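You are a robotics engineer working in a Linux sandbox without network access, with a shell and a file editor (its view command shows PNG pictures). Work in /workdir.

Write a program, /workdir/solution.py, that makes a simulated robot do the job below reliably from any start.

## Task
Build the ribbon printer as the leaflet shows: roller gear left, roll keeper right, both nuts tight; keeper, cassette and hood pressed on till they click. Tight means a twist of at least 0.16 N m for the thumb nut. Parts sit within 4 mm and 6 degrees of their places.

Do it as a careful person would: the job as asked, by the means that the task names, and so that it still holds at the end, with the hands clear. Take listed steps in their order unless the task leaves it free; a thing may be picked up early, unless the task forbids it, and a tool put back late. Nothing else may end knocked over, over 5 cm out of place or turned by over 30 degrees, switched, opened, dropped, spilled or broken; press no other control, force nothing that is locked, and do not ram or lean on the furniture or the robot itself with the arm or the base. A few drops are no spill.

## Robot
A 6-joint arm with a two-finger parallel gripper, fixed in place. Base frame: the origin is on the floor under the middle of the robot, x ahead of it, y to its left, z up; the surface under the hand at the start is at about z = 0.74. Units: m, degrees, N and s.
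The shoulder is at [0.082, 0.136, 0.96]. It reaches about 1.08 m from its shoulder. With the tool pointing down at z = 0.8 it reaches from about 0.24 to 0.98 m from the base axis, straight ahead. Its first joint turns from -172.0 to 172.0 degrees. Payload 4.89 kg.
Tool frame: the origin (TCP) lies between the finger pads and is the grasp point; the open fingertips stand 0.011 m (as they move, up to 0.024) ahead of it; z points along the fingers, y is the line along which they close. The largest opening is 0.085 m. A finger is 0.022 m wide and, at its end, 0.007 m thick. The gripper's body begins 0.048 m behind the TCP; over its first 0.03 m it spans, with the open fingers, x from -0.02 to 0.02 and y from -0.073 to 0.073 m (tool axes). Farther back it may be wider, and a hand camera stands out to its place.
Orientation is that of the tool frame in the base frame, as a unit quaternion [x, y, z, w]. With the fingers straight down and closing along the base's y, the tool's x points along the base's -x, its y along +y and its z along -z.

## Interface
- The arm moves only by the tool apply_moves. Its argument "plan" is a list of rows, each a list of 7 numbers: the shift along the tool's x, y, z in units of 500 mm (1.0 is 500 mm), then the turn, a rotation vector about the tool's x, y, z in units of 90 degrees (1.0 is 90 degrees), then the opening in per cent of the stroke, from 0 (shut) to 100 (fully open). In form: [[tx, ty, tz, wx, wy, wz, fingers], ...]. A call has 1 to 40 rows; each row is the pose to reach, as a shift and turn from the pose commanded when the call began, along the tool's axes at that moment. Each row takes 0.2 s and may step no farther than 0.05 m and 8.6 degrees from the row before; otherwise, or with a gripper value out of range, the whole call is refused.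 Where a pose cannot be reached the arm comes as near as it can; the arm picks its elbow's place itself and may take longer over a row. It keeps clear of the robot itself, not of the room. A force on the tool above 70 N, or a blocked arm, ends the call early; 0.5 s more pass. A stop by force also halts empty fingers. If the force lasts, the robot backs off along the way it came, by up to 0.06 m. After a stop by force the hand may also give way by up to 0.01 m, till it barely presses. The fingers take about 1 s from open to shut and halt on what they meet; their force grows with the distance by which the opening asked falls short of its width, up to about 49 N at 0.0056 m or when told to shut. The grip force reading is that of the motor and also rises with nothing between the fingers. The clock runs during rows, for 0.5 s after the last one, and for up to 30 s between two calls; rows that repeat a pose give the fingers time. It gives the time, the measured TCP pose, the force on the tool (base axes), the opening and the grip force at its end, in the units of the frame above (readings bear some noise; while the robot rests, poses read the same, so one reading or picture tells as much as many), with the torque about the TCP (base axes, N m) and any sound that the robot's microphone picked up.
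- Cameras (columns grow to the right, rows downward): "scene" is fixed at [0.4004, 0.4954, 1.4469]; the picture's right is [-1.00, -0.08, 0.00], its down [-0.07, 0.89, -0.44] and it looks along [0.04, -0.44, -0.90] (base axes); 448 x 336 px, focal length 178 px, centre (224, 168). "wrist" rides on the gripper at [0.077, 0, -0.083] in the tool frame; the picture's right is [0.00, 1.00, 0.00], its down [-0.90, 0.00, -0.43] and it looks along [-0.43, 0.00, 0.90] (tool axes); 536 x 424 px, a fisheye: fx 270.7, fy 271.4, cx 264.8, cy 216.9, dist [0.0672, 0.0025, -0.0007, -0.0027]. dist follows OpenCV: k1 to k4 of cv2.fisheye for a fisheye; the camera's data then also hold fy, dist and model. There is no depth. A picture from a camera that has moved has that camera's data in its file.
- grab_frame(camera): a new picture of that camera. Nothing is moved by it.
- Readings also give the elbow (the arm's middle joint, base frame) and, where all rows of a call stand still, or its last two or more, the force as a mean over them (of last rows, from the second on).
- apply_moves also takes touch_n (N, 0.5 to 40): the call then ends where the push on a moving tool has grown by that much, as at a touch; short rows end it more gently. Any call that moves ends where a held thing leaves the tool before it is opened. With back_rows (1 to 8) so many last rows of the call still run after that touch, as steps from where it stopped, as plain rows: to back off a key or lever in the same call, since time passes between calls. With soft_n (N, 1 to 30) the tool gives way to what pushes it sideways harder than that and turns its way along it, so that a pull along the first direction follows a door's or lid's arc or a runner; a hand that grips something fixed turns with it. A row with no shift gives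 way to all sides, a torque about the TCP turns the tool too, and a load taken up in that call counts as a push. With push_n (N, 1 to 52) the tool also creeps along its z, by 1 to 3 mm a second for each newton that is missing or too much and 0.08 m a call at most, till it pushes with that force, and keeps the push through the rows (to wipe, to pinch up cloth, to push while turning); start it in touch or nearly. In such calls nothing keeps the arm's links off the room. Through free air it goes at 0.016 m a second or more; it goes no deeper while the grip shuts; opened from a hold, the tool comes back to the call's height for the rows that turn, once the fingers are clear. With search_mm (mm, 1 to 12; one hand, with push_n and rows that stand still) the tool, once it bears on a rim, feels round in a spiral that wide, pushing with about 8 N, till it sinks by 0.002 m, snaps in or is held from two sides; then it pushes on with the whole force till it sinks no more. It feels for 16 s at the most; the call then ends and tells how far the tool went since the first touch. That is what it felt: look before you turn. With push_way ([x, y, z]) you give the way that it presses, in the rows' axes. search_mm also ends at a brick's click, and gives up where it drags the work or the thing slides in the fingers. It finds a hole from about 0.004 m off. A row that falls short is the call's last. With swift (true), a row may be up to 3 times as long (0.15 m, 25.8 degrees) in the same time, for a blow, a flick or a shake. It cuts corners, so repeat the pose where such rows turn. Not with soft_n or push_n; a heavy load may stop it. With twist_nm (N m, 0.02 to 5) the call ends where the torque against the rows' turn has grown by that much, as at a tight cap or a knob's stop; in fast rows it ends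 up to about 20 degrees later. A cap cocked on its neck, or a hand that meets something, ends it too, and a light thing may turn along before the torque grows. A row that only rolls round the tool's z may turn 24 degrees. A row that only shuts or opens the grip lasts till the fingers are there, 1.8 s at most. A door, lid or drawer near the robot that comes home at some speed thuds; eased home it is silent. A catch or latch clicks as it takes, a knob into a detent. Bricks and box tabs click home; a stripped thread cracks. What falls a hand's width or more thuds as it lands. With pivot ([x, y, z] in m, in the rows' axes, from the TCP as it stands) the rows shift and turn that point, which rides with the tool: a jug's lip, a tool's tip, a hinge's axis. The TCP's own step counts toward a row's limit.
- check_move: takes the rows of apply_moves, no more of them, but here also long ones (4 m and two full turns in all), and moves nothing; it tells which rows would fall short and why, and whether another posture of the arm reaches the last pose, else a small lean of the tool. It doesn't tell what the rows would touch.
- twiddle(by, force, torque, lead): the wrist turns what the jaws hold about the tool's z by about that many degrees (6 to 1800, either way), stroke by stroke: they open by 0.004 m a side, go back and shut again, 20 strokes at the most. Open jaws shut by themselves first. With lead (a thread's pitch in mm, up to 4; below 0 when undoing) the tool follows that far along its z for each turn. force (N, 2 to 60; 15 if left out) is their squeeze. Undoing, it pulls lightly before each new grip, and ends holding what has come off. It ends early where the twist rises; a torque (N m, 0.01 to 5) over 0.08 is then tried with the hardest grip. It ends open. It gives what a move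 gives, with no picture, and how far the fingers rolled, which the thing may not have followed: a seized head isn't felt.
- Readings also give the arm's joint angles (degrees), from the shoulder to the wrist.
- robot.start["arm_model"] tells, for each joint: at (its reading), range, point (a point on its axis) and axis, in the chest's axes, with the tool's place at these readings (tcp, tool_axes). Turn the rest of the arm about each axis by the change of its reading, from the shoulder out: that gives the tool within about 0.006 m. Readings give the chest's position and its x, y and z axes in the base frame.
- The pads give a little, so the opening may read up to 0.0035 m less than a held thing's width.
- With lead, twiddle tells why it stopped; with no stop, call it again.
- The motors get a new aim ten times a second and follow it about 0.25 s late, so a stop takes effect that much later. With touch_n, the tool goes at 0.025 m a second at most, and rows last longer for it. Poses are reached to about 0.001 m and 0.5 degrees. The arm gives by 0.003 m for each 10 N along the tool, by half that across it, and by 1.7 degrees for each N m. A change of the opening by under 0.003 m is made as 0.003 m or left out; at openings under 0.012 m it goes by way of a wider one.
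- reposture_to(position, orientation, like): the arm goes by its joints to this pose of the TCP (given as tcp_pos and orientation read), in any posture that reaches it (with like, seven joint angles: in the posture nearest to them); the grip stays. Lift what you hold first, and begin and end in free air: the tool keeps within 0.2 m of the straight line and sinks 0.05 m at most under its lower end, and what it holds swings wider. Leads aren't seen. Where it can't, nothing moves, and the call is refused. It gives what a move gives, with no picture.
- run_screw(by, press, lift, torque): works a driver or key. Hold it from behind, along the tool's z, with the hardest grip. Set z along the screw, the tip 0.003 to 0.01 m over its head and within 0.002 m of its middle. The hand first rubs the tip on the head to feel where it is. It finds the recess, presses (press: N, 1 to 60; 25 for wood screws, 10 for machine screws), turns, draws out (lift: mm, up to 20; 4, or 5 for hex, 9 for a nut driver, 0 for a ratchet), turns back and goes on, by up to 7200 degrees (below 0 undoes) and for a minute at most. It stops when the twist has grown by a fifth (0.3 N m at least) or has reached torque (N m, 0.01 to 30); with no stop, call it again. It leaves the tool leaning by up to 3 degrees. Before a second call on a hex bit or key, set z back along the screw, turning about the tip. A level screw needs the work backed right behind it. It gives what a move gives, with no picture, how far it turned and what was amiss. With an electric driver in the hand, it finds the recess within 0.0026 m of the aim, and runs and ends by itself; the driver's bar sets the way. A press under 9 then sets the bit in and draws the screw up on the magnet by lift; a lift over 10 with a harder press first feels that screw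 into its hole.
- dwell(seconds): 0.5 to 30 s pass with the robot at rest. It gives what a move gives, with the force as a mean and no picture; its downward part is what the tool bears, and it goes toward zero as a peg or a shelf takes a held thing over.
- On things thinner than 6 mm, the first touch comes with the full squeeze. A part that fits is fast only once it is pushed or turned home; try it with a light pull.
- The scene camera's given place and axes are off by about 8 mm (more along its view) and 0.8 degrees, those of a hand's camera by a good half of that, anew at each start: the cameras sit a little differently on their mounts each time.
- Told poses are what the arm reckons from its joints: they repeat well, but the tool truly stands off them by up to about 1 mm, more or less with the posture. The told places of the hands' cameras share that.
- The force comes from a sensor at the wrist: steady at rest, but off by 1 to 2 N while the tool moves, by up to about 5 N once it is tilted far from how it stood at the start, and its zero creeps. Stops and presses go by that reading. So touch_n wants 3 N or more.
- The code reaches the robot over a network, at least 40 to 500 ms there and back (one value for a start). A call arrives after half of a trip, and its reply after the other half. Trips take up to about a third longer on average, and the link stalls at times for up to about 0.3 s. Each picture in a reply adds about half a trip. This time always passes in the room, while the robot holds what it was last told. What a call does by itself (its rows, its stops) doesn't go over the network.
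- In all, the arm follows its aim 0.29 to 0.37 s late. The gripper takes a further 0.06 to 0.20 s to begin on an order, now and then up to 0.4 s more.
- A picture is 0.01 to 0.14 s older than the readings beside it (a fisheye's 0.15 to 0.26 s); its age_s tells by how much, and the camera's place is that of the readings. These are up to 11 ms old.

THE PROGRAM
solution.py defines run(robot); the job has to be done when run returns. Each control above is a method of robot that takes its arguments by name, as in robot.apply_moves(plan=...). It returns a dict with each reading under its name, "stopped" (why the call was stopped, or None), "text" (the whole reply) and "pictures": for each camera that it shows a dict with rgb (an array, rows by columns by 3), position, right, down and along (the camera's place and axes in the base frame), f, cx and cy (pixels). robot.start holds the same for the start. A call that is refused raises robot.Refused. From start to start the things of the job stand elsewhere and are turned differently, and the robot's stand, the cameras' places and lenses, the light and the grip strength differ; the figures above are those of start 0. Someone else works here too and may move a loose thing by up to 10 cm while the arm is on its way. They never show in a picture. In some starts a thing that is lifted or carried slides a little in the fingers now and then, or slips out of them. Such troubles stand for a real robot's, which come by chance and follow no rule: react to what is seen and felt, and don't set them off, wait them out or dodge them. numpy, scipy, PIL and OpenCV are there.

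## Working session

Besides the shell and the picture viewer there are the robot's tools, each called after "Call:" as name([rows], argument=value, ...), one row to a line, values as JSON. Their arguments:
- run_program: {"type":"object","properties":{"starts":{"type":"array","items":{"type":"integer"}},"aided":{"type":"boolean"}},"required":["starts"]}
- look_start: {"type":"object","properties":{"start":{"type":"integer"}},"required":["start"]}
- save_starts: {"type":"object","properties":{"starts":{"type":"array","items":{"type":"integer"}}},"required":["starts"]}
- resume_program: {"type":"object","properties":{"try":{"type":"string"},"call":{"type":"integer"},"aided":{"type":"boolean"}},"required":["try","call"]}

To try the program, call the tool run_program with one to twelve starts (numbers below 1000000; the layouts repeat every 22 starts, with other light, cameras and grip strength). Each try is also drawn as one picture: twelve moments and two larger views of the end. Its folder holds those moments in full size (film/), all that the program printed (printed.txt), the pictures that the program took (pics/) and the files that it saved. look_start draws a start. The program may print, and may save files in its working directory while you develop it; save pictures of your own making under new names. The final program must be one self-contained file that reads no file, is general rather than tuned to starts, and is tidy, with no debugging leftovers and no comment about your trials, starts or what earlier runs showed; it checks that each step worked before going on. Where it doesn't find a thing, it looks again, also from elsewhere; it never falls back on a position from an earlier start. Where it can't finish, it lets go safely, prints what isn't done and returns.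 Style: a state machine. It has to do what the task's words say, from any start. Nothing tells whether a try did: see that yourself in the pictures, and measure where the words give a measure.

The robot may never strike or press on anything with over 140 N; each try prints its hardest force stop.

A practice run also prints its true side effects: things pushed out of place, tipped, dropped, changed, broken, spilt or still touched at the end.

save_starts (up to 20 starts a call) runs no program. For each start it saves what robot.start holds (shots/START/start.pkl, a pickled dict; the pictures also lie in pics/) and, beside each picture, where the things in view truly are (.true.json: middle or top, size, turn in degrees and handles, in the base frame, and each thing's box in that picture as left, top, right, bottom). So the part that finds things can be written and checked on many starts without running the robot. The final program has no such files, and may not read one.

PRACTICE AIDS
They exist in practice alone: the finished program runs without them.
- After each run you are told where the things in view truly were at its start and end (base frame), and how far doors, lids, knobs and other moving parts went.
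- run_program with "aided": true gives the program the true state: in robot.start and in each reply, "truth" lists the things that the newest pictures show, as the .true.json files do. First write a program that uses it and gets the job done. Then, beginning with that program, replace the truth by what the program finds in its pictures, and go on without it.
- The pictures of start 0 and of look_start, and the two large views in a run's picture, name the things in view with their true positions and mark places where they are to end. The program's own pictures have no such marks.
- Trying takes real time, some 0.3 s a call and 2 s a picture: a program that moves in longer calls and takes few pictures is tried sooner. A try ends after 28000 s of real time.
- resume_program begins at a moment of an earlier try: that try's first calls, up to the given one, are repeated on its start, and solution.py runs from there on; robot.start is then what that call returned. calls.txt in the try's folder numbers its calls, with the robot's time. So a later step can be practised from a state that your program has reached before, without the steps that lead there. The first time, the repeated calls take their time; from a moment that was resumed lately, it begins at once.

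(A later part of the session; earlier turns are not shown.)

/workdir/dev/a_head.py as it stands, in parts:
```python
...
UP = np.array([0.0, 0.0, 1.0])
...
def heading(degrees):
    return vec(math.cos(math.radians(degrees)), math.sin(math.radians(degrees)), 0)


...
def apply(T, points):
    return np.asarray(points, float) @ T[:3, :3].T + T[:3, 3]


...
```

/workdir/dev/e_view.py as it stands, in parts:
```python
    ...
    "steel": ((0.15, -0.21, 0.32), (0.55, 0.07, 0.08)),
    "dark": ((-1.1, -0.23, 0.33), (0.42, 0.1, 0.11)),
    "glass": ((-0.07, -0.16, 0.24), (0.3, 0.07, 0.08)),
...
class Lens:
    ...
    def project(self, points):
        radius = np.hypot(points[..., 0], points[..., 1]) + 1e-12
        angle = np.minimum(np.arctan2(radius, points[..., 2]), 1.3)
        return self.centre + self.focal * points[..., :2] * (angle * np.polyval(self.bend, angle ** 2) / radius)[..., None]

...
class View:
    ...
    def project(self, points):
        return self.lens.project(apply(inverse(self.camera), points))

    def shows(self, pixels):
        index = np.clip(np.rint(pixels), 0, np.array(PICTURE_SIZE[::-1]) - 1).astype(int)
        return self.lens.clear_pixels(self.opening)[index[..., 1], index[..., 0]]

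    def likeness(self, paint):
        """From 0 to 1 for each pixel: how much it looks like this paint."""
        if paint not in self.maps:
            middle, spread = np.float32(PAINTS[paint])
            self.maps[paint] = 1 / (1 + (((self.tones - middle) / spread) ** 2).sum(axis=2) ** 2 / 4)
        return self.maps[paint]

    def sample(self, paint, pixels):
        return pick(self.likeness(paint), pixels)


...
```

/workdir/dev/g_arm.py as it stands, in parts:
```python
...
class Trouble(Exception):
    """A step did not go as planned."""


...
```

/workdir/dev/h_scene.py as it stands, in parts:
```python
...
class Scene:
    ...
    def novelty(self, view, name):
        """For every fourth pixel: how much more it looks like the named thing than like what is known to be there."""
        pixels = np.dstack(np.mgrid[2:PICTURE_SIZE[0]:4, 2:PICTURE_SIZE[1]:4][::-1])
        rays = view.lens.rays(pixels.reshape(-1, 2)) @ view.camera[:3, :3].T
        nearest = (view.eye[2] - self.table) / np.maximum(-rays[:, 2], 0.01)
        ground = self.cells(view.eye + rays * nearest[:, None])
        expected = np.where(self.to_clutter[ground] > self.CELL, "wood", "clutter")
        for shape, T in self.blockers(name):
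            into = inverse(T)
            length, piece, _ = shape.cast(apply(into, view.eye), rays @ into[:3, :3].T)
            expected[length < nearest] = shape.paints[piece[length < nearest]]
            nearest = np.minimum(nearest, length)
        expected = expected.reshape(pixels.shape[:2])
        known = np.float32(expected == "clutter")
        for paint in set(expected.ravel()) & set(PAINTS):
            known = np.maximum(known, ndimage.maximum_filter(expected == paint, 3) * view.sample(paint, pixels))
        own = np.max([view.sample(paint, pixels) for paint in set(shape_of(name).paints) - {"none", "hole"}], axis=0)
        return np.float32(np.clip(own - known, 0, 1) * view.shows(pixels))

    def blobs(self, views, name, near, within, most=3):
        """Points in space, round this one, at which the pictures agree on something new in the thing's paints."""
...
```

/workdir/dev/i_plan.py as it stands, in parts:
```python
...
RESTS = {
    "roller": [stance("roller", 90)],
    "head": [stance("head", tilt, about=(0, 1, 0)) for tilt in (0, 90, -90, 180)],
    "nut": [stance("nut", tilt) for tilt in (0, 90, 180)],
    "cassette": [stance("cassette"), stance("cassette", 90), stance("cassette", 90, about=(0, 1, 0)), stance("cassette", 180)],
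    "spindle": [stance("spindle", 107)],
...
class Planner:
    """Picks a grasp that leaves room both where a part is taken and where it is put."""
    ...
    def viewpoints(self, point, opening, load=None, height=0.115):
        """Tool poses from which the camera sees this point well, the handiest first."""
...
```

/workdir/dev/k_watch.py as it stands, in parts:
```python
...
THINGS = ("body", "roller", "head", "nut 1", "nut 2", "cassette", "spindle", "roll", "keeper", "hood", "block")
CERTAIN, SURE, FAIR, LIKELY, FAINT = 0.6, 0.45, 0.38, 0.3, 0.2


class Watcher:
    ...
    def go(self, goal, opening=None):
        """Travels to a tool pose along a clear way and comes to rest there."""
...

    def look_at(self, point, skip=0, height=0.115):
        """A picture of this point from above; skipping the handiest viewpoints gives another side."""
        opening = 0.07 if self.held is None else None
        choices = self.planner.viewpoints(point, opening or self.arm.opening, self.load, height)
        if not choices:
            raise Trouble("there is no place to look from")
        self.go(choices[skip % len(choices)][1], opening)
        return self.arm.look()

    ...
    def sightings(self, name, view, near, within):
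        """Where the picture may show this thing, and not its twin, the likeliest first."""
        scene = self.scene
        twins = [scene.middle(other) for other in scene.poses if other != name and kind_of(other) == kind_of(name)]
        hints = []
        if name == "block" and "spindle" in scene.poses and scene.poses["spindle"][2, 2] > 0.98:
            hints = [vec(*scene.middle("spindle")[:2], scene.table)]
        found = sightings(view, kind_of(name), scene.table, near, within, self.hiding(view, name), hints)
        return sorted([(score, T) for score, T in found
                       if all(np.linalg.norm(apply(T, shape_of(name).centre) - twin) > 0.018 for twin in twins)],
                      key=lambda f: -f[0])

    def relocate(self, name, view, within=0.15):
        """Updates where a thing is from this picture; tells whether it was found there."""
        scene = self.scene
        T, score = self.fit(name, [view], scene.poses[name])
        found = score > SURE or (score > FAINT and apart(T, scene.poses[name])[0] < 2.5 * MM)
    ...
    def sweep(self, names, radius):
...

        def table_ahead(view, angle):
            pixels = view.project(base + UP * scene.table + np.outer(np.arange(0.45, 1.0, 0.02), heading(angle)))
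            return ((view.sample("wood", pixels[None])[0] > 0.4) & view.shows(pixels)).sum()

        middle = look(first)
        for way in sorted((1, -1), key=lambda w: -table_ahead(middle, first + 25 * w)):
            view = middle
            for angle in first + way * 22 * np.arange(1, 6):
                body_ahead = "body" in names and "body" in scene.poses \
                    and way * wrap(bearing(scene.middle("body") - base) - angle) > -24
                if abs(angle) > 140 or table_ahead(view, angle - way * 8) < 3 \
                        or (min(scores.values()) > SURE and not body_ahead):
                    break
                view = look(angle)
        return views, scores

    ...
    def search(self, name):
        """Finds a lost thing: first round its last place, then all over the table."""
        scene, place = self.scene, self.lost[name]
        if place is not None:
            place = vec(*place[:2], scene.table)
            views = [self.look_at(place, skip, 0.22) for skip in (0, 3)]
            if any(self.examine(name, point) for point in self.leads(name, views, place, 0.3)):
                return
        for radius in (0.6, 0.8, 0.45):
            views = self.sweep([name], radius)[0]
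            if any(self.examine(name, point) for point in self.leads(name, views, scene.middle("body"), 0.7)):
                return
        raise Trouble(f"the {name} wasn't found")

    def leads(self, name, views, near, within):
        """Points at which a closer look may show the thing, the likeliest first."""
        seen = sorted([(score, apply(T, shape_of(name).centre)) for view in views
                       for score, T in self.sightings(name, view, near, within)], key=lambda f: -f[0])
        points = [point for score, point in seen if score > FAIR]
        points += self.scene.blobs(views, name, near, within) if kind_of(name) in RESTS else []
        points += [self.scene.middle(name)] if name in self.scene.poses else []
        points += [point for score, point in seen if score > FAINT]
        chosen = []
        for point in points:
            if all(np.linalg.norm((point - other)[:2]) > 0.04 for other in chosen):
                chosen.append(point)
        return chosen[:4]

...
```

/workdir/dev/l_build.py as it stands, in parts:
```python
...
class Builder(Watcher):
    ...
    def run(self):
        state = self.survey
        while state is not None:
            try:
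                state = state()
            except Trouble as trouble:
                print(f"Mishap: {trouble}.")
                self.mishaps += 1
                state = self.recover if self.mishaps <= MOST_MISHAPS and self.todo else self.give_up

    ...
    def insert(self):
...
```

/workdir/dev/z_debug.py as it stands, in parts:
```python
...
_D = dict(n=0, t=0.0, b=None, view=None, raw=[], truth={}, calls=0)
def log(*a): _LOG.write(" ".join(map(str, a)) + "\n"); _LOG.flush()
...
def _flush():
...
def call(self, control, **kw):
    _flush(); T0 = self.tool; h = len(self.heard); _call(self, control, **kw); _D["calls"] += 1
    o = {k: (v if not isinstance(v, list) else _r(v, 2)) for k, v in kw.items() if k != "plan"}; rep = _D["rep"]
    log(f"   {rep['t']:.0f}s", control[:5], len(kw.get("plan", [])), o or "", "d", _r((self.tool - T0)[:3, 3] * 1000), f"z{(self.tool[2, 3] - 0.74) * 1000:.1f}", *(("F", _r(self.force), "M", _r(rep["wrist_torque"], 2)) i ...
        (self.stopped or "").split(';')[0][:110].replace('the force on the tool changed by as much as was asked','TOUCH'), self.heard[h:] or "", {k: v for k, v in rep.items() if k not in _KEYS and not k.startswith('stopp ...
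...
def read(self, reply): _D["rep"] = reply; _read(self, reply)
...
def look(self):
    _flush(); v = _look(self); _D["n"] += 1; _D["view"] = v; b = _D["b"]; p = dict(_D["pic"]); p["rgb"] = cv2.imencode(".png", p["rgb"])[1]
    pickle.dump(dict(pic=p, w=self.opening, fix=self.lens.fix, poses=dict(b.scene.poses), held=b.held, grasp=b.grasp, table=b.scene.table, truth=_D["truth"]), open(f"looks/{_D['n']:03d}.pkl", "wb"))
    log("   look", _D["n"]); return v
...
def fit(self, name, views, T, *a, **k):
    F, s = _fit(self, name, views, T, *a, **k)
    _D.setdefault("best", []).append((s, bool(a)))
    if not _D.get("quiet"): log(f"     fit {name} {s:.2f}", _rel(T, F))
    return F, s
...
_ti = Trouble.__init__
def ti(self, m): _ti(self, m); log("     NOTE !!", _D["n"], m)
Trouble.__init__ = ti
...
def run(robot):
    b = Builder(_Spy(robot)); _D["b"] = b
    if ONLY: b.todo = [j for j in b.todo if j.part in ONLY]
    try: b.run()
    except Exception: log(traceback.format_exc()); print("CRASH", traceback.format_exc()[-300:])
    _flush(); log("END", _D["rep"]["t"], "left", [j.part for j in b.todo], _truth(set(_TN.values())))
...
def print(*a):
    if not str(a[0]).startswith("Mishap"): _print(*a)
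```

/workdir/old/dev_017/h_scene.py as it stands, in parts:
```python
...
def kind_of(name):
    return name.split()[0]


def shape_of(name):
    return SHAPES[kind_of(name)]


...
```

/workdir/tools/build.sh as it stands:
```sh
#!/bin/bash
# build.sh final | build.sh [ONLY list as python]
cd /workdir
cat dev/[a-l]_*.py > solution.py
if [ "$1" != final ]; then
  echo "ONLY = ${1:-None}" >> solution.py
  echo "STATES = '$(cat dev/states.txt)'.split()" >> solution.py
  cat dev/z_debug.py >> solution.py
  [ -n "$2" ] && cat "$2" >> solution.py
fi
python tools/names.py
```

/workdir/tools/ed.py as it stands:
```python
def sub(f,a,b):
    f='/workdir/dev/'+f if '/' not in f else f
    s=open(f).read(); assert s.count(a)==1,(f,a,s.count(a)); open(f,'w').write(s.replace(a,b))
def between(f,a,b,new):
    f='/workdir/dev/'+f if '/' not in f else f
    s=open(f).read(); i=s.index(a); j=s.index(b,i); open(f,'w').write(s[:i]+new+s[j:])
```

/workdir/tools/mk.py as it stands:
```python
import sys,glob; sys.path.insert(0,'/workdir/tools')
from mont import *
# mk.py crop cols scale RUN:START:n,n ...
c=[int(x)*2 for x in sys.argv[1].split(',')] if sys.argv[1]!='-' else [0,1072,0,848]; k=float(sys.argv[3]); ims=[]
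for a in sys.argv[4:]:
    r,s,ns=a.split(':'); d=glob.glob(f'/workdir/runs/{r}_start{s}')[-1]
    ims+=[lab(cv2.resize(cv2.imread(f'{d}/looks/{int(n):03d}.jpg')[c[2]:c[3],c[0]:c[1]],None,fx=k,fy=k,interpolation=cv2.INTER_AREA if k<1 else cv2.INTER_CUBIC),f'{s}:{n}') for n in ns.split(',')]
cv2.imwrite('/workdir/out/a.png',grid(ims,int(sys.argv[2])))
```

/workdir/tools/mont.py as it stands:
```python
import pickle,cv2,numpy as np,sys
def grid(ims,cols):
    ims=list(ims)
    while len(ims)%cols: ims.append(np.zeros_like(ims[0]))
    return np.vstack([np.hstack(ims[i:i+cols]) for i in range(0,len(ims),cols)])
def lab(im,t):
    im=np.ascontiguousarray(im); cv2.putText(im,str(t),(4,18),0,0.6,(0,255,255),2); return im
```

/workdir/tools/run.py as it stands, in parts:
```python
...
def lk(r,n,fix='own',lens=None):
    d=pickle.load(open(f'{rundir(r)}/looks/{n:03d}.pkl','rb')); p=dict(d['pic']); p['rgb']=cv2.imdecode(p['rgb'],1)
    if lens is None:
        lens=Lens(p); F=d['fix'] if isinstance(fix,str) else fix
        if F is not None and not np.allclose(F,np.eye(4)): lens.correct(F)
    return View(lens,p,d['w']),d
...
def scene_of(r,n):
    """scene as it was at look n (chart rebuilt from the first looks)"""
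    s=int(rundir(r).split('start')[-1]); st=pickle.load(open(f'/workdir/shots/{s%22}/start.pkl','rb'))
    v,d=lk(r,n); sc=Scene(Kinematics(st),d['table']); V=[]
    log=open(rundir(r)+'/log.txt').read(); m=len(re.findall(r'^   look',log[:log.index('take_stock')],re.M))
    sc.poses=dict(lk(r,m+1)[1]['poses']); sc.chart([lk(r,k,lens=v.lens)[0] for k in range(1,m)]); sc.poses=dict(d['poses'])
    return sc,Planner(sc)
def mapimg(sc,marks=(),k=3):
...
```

```bash
cd /workdir && sed -n 253,320p runs/019_start136/log.txt | cut -c1-170; python tools/mk.py - 3 0.45 019:136:58,60,61,62,63,64
```

```text
recover head
   414s apply 3  d [0.0 0.0 0.0] z138.5 w27.9/0   
   415s apply 1  d [0.0 0.0 0.0] z138.5 w38.0/0   
   417s apply 6  d [0.5 -4.6 39.9] z178.4 w38.0/0   
plan head
     NOTE search head 51
   422s apply 24  d [-0.8 6.7 40.7] z219.1 w69.9/0   
   look 52
   426s apply 16  d [-0.1 0.1 0.2] z219.2 w69.9/0   
   look 53
   437s apply 18  d [-16.2 13.4 -99.5] z120.1 w69.9/0   
   look 54
   442s apply 16  d [-0.9 0.2 0.2] z119.9 w69.9/0   
   look 55
   449s apply 29  d [0.7 -0.3 -0.1] z119.8 w69.9/0   
   look 56
     NOTE ex 56 True up[0.00 0.02 -1.00] z6 flat 0.45 free 0.74
     NOTE found 56
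     cost 9.8 lean 35/55 turn up0.0 open 60 final False
     cpu 35
reach head
   481s apply 21  d [17.7 32.7 -51.5] z68.3 w60.1/0   
   look 57
     fit head 0.91 [-0.37 -0.00 -0.00][0.0 0.0 -0.0]
take head
   482s apply 2  d [-4.4 -6.9 -13.2] z54.7 w60.1/0   
   485s apply 9 {'touch_n': 6} d [-9.3 -17.7 -27.9] z26.8 F [0.6 -0.2 1.8] M [0.17 0.04 -0.05] w60.1/0   
   487s apply 1  d [-0.4 -1.0 0.2] z27.0 w36.0/55   
   look 58
     fit head 0.63 [-0.07 -0.26 -0.01][0.0 0.0 -0.1]
   489s apply 4  d [0.0 0.8 14.4] z41.5 w36.0/55   
   look 59
     grasp True [-0.09 0.03 0.14] [0.0 0.1 -0.0]
carry head
   497s apply 36  d [54.7 -75.5 39.4] z80.9 F [2.1 -2.2 -4.2] M [0.31 -0.23 0.36] w36.0/55   
set_down head
   look 60
     grasp True [-0.15 0.07 -0.87] [-0.2 1.5 0.2]
   498s apply 1  d [-1.2 1.1 -12.8] z68.5 w36.0/55   
   499s apply 9 {'touch_n': 4} d [0.3 -0.5 -5.4] z63.1 F [0.6 -1.7 -2.4] M [0.25 -0.30 0.23] w36.0/55 stopped in row 4: TOUCH  
   501s apply 1  d [0.0 0.0 0.0] z63.1 w43.9/0   
   502s apply 5  d [-25.3 -14.9 19.4] z82.5 w43.9/0   
plan head
     NOTE search head 60
   506s apply 16  d [43.9 26.1 137.1] z219.6 w69.9/0   
   look 61
   510s apply 16  d [0.3 -0.7 -0.3] z219.4 w69.9/0   
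   look 62
   521s apply 13  d [14.2 -268.8 -51.2] z168.0 w69.9/0   
   look 63
   527s apply 16  d [0.8 -0.8 0.8] z169.0 w69.9/0   
   look 64
   535s apply 29  d [-0.3 -0.1 0.8] z169.7 w69.9/0   
   look 65
     NOTE ex 65 False flat 0.17 free 0.06
   569s apply 16  d [-129.3 -30.2 -26.0] z143.8 w69.9/0   
   look 66
   574s apply 16  d [-0.7 0.2 0.5] z143.8 w69.9/0   
   look 67
   583s apply 29  d [-0.1 0.1 0.7] z144.8 w69.9/0   
   look 68
     NOTE ex 68 False flat 0.03 free 0.07
   617s apply 15  d [14.9 85.0 64.3] z209.1 w69.9/0   
   look 69
   623s apply 16  d [-0.3 0.1 0.9] z209.8 w69.9/0   
   look 70
   631s apply 29  d [0.6 0.4 -0.3] z209.8 w69.9/0   
   look 71
```

View /workdir/out/a.png

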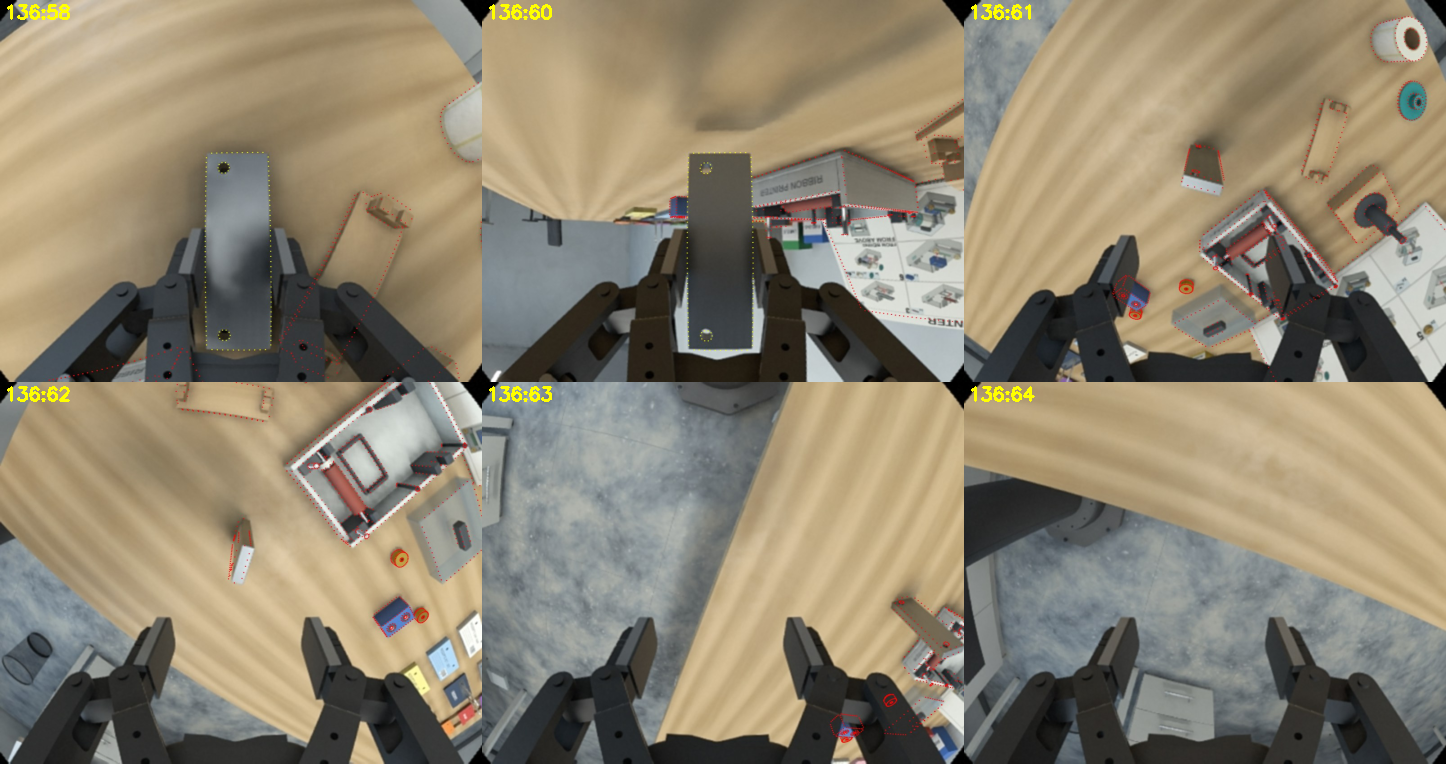

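```bash
cd /workdir && sed -n 1,28p runs/019_start136/log.txt | cut -c1-170; python tools/mk.py - 3 0.45 019:136:1,2,3,4,5,6
```

```text
survey spindle
   2s apply 6  d [99.2 -3.4 -15.1] z329.2 w85.2/0   
   look 1
     NOTE sweep 1 body=0.00 roller=0.00 nut 1=0.00 nut 2=0.00 cassette=0.00 spindle=0.00 roll=0.00 keeper=0.00 hood=0.00 block=0.00
     NOTE !! 1 the printer body wasn't seen
recover spindle
survey spindle
   27s apply 8  d [151.2 -4.2 0.5] z330.1 w85.2/0   
   look 2
   49s apply 11  d [-45.5 281.8 -0.2] z329.6 w85.2/0   
   look 3
   70s apply 11  d [-149.0 243.9 1.4] z331.0 w85.2/0   
   look 4
   84s apply 11  d [-228.9 172.5 0.6] z331.2 w85.2/0   
   look 5
   88s apply 11  d [-276.8 71.7 -0.8] z330.5 w85.2/0   
   look 6
     NOTE sweep 5 roll=0.00
     cpu 52
calibrate spindle
   97s apply 28  d [423.9 -116.1 -187.3] z143.2 w85.2/0   
   look 7
   103s apply 23  d [0.1 -0.5 1.0] z144.4 w85.2/0   
   look 8
   108s apply 23  d [0.1 -0.5 0.5] z145.1 w85.2/0   
   look 9
     fit body 0.77 [0.04 0.04 0.00][0.0 0.0 0.0]
     fit roller 0.59 [0.61 0.00 -2.13][0.0 0.1 0.0]
```

View /workdir/out/a.png

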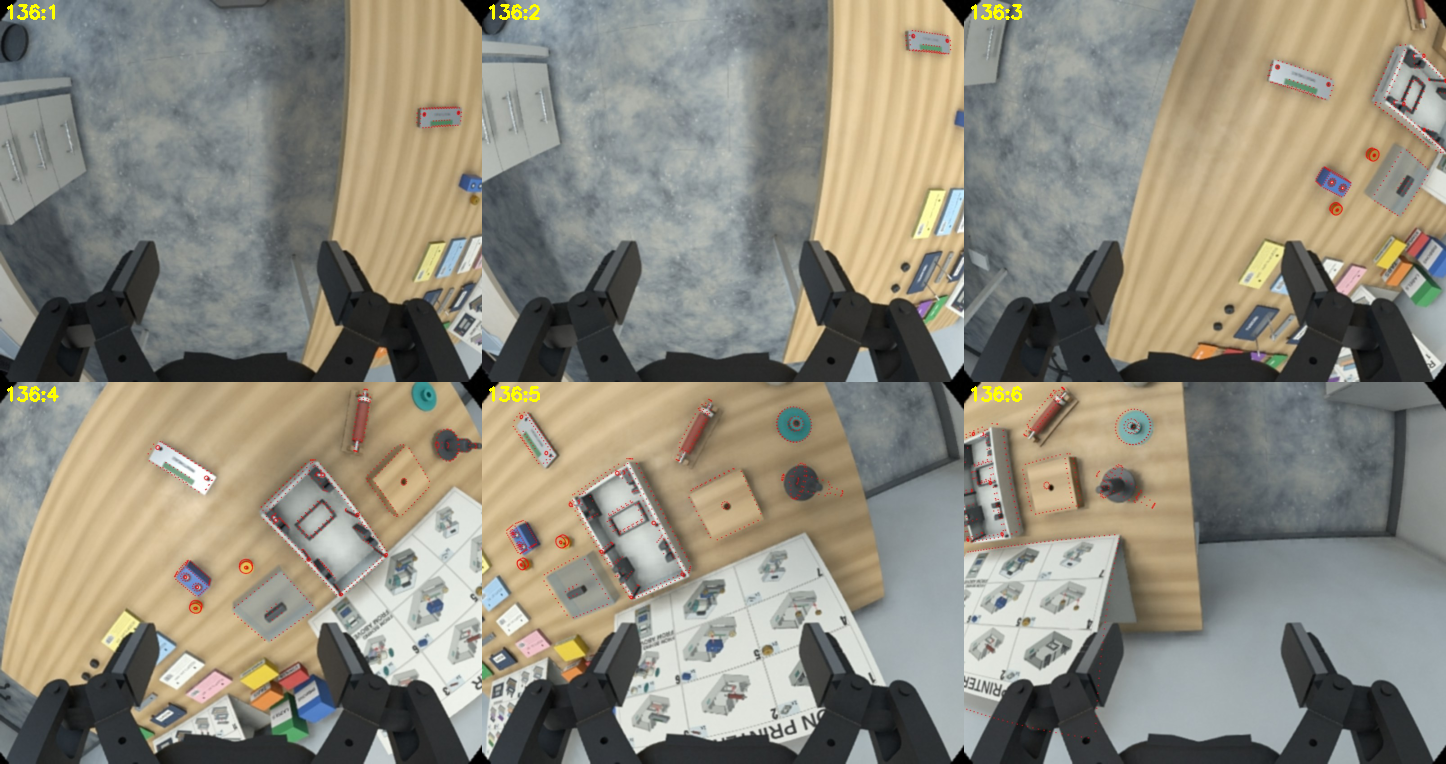

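```bash
cd /workdir && cp -r dev old/dev_019 && cat > /tmp/e.py <<'EOF'
exec(open('/workdir/tools/ed.py').read())
sub('dev/e_view.py','''    "dark": ((-1.1,''','''    "mirror": ((-0.72, -0.03, 0.04), (0.25, 0.08, 0.1)),
    "dark": ((-1.1,''')
sub('dev/e_view.py','''** 2 / 4)
        return self.maps[paint]''','''** 2 / 4)
            if paint == "steel":
                self.maps[paint] = np.maximum(self.maps[paint], 0.7 * self.likeness("mirror"))
        return self.maps[paint]''')
sub('dev/e_view.py','''how much it looks like this paint."""''','''how much it looks like this paint. Upright steel mirrors the table."""''')
sub('dev/k_watch.py','''        def table_ahead(view, angle):
            pixels = view.project(base + UP * scene.table + np.outer(np.arange(0.45, 1.0, 0.02), heading(angle)))
            return ((view.sample("wood", pixels[None])[0] > 0.4) & view.shows(pixels)).sum()

        middle = look(first)
        for way in sorted((1, -1), key=lambda w: -table_ahead(middle, first + 25 * w)):
''','''        def table_ahead(view, angle, way):
            fan = np.array([np.outer(np.arange(0.45, 1.0, 0.02), heading(angle + way * more)) for more in (14, 24, 34)])
            pixels = view.project(base + UP * scene.table + fan)
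            return ((view.sample("wood", pixels) > 0.4) & view.shows(pixels)).sum()

        middle = look(first)
        for way in sorted((1, -1), key=lambda w: -table_ahead(middle, first, w)):
''')
sub('dev/k_watch.py','table_ahead(view, angle - way * 8) < 3','table_ahead(view, angle - way * 22, way) < 5')
sub('dev/k_watch.py','''        raise Trouble(f"the {name} wasn't found")''','''        raise Trouble(f"the {name} wasn't found", weight=5)''')
sub('dev/k_watch.py','''        seen = sorted([(score, apply(T, shape_of(name).centre)) for view in views
                       for score, T in self.sightings(name, view, near, within)], key=lambda f: -f[0])
        points = [point for score, point in seen if score > FAIR]
        points += self.scene.blobs(views, name, near, within) if kind_of(name) in RESTS else []
        points += [self.scene.middle(name)] if name in self.scene.poses else []
        points += [point for score, point in seen if score > FAINT]
        chosen = []
        for point in points:
            if all(np.linalg.norm((point - other)[:2]) > 0.04 for other in chosen):
                chosen.append(point)
''','''        scene = self.scene
        seen = sorted([(score, apply(T, shape_of(name).centre)) for view in views
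                       for score, T in self.sightings(name, view, near, within)], key=lambda f: -f[0])
        points = [point for score, point in seen if score > FAIR]
        points += scene.blobs(views, name, near, within) if kind_of(name) in RESTS else []
        if name in scene.poses:
            still_there = self.fit(name, views, scene.poses[name])[1] > FAINT
            points.insert(0 if still_there else len(points), scene.middle(name))
        points += [point for score, point in seen if score > FAINT]
        chosen = []
        for point in points:
            if all(np.linalg.norm((point - other)[:2]) > 0.04 for other in chosen) and self.viewpoints(point):
                chosen.append(point)
''')
sub('dev/k_watch.py','''    def look_at(self, point, skip=0, height=0.115):
        """A picture of this point from above; skipping the handiest viewpoints gives another side."""
        opening = 0.07 if self.held is None else None
        choices = self.planner.viewpoints(point, opening or self.arm.opening, self.load, height)
        if not choices:
            raise Trouble("there is no place to look from")
        self.go(choices[skip % len(choices)][1], opening)
''','''    def viewpoints(self, point, height=0.115):
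        return self.planner.viewpoints(point, LOOKING if self.held is None else self.arm.opening, self.load, height)

    def look_at(self, point, skip=0, height=0.115):
        """A picture of this point from above; skipping the handiest viewpoints gives another side."""
        choices = self.viewpoints(point, height)
        if not choices:
            raise Trouble("there is no place to look from")
        self.go(choices[skip % len(choices)][1], LOOKING if self.held is None else None)
''')
sub('dev/k_watch.py','''0.6, 0.45, 0.38, 0.3, 0.2
''','''0.6, 0.45, 0.38, 0.3, 0.2
LOOKING = 0.07
''')
sub('dev/g_arm.py','''    """A step did not go as planned."""
''','''    """A step did not go as planned; it counts for as many mishaps as it weighs."""

    def __init__(self, message, weight=1):
        super().__init__(message)
        self.weight = weight
''')
sub('dev/l_build.py','self.mishaps += 1','self.mishaps += trouble.weight')
sub('dev/h_scene.py','''        expected = np.where(self.to_clutter[ground] > self.CELL, "wood", "clutter")
''','''        on_table = ndimage.binary_fill_holes(ndimage.binary_closing(self.bare, np.ones((3, 3)), iterations=8))
        expected = np.where(on_table[ground] & (self.to_clutter[ground] > self.CELL), "wood", "clutter")
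''')
sub('dev/z_debug.py','''def ti(self, m): _ti(self, m); log("     NOTE !!", _D["n"], m)''','''def ti(self, m, weight=1):
    _ti(self, m, weight); log("     NOTE !!", _D["n"], m); _D["troubles"] = _D.get("troubles", 0) + (weight if not m.startswith("DROP") else 0)
    if _D["troubles"] >= GUARD[1]: raise RuntimeError("guard: troubles")
GUARD = [2600, 12]''')
sub('dev/z_debug.py','''    _flush(); T0 = self.tool; h =''','''    if _D["rep"]["t"] > GUARD[0]: raise RuntimeError("guard: time")
    _flush(); T0 = self.tool; h =''')
EOF
python /tmp/e.py && cat > /tmp/t.py <<'EOF'
exec(open('/workdir/tools/run.py').read())
r='019_start136'
sc,pl=scene_of(r,61)
class W(Watcher):
    def __init__(s,sc): s.scene=sc; s.planner=Planner(sc); s.held=None; s.lost={'head':None}
w=W(sc)
v1,d=lk(r,61); v2,_=lk(r,62,lens=v1.lens)
print(w.fit('head',[v1,v2],sc.poses['head'])[1], w.fit('head',[v1],sc.poses['head'])[1])
t=time.time(); print(sc.middle('head'), w.leads('head',[v1,v2],sc.middle('head'),0.3), time.time()-t)
print(sc.blobs([v1,v2],'head',sc.middle('head'),0.3))
im=mapimg(sc,[sc.middle('head')],2)
on=ndimage.binary_fill_holes(ndimage.binary_closing(sc.bare, np.ones((3, 3)), iterations=8)); sc.bare=on; sc.to_clutter[:]=1
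cv2.imwrite('/workdir/out/a.png',grid([im,cv2.resize(mapimg(sc,[],2),im.shape[1::-1])],2))
EOF
python /tmp/t.py
```

```text
0.6164805256942791 0.6402780324877126
[0.49  0.43  0.797] [array([0.49 , 0.43 , 0.797]), array([0.3  , 0.73 , 0.834]), array([0.505, 0.675, 0.834])] 6.08864426612854
[array([0.495, 0.43 , 0.834]), array([0.3  , 0.73 , 0.834]), array([0.505, 0.675, 0.834])]
```

View /workdir/out/a.png

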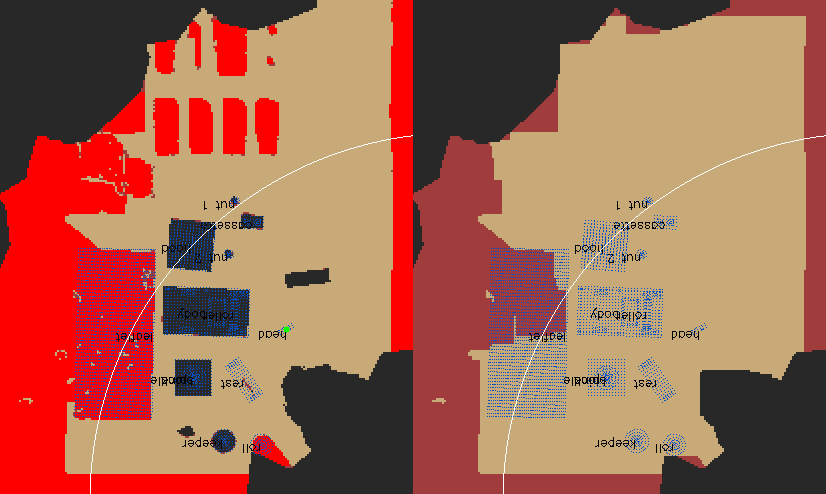

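```bash
cd /workdir && tools/build.sh None
```

```text
(no output)
```

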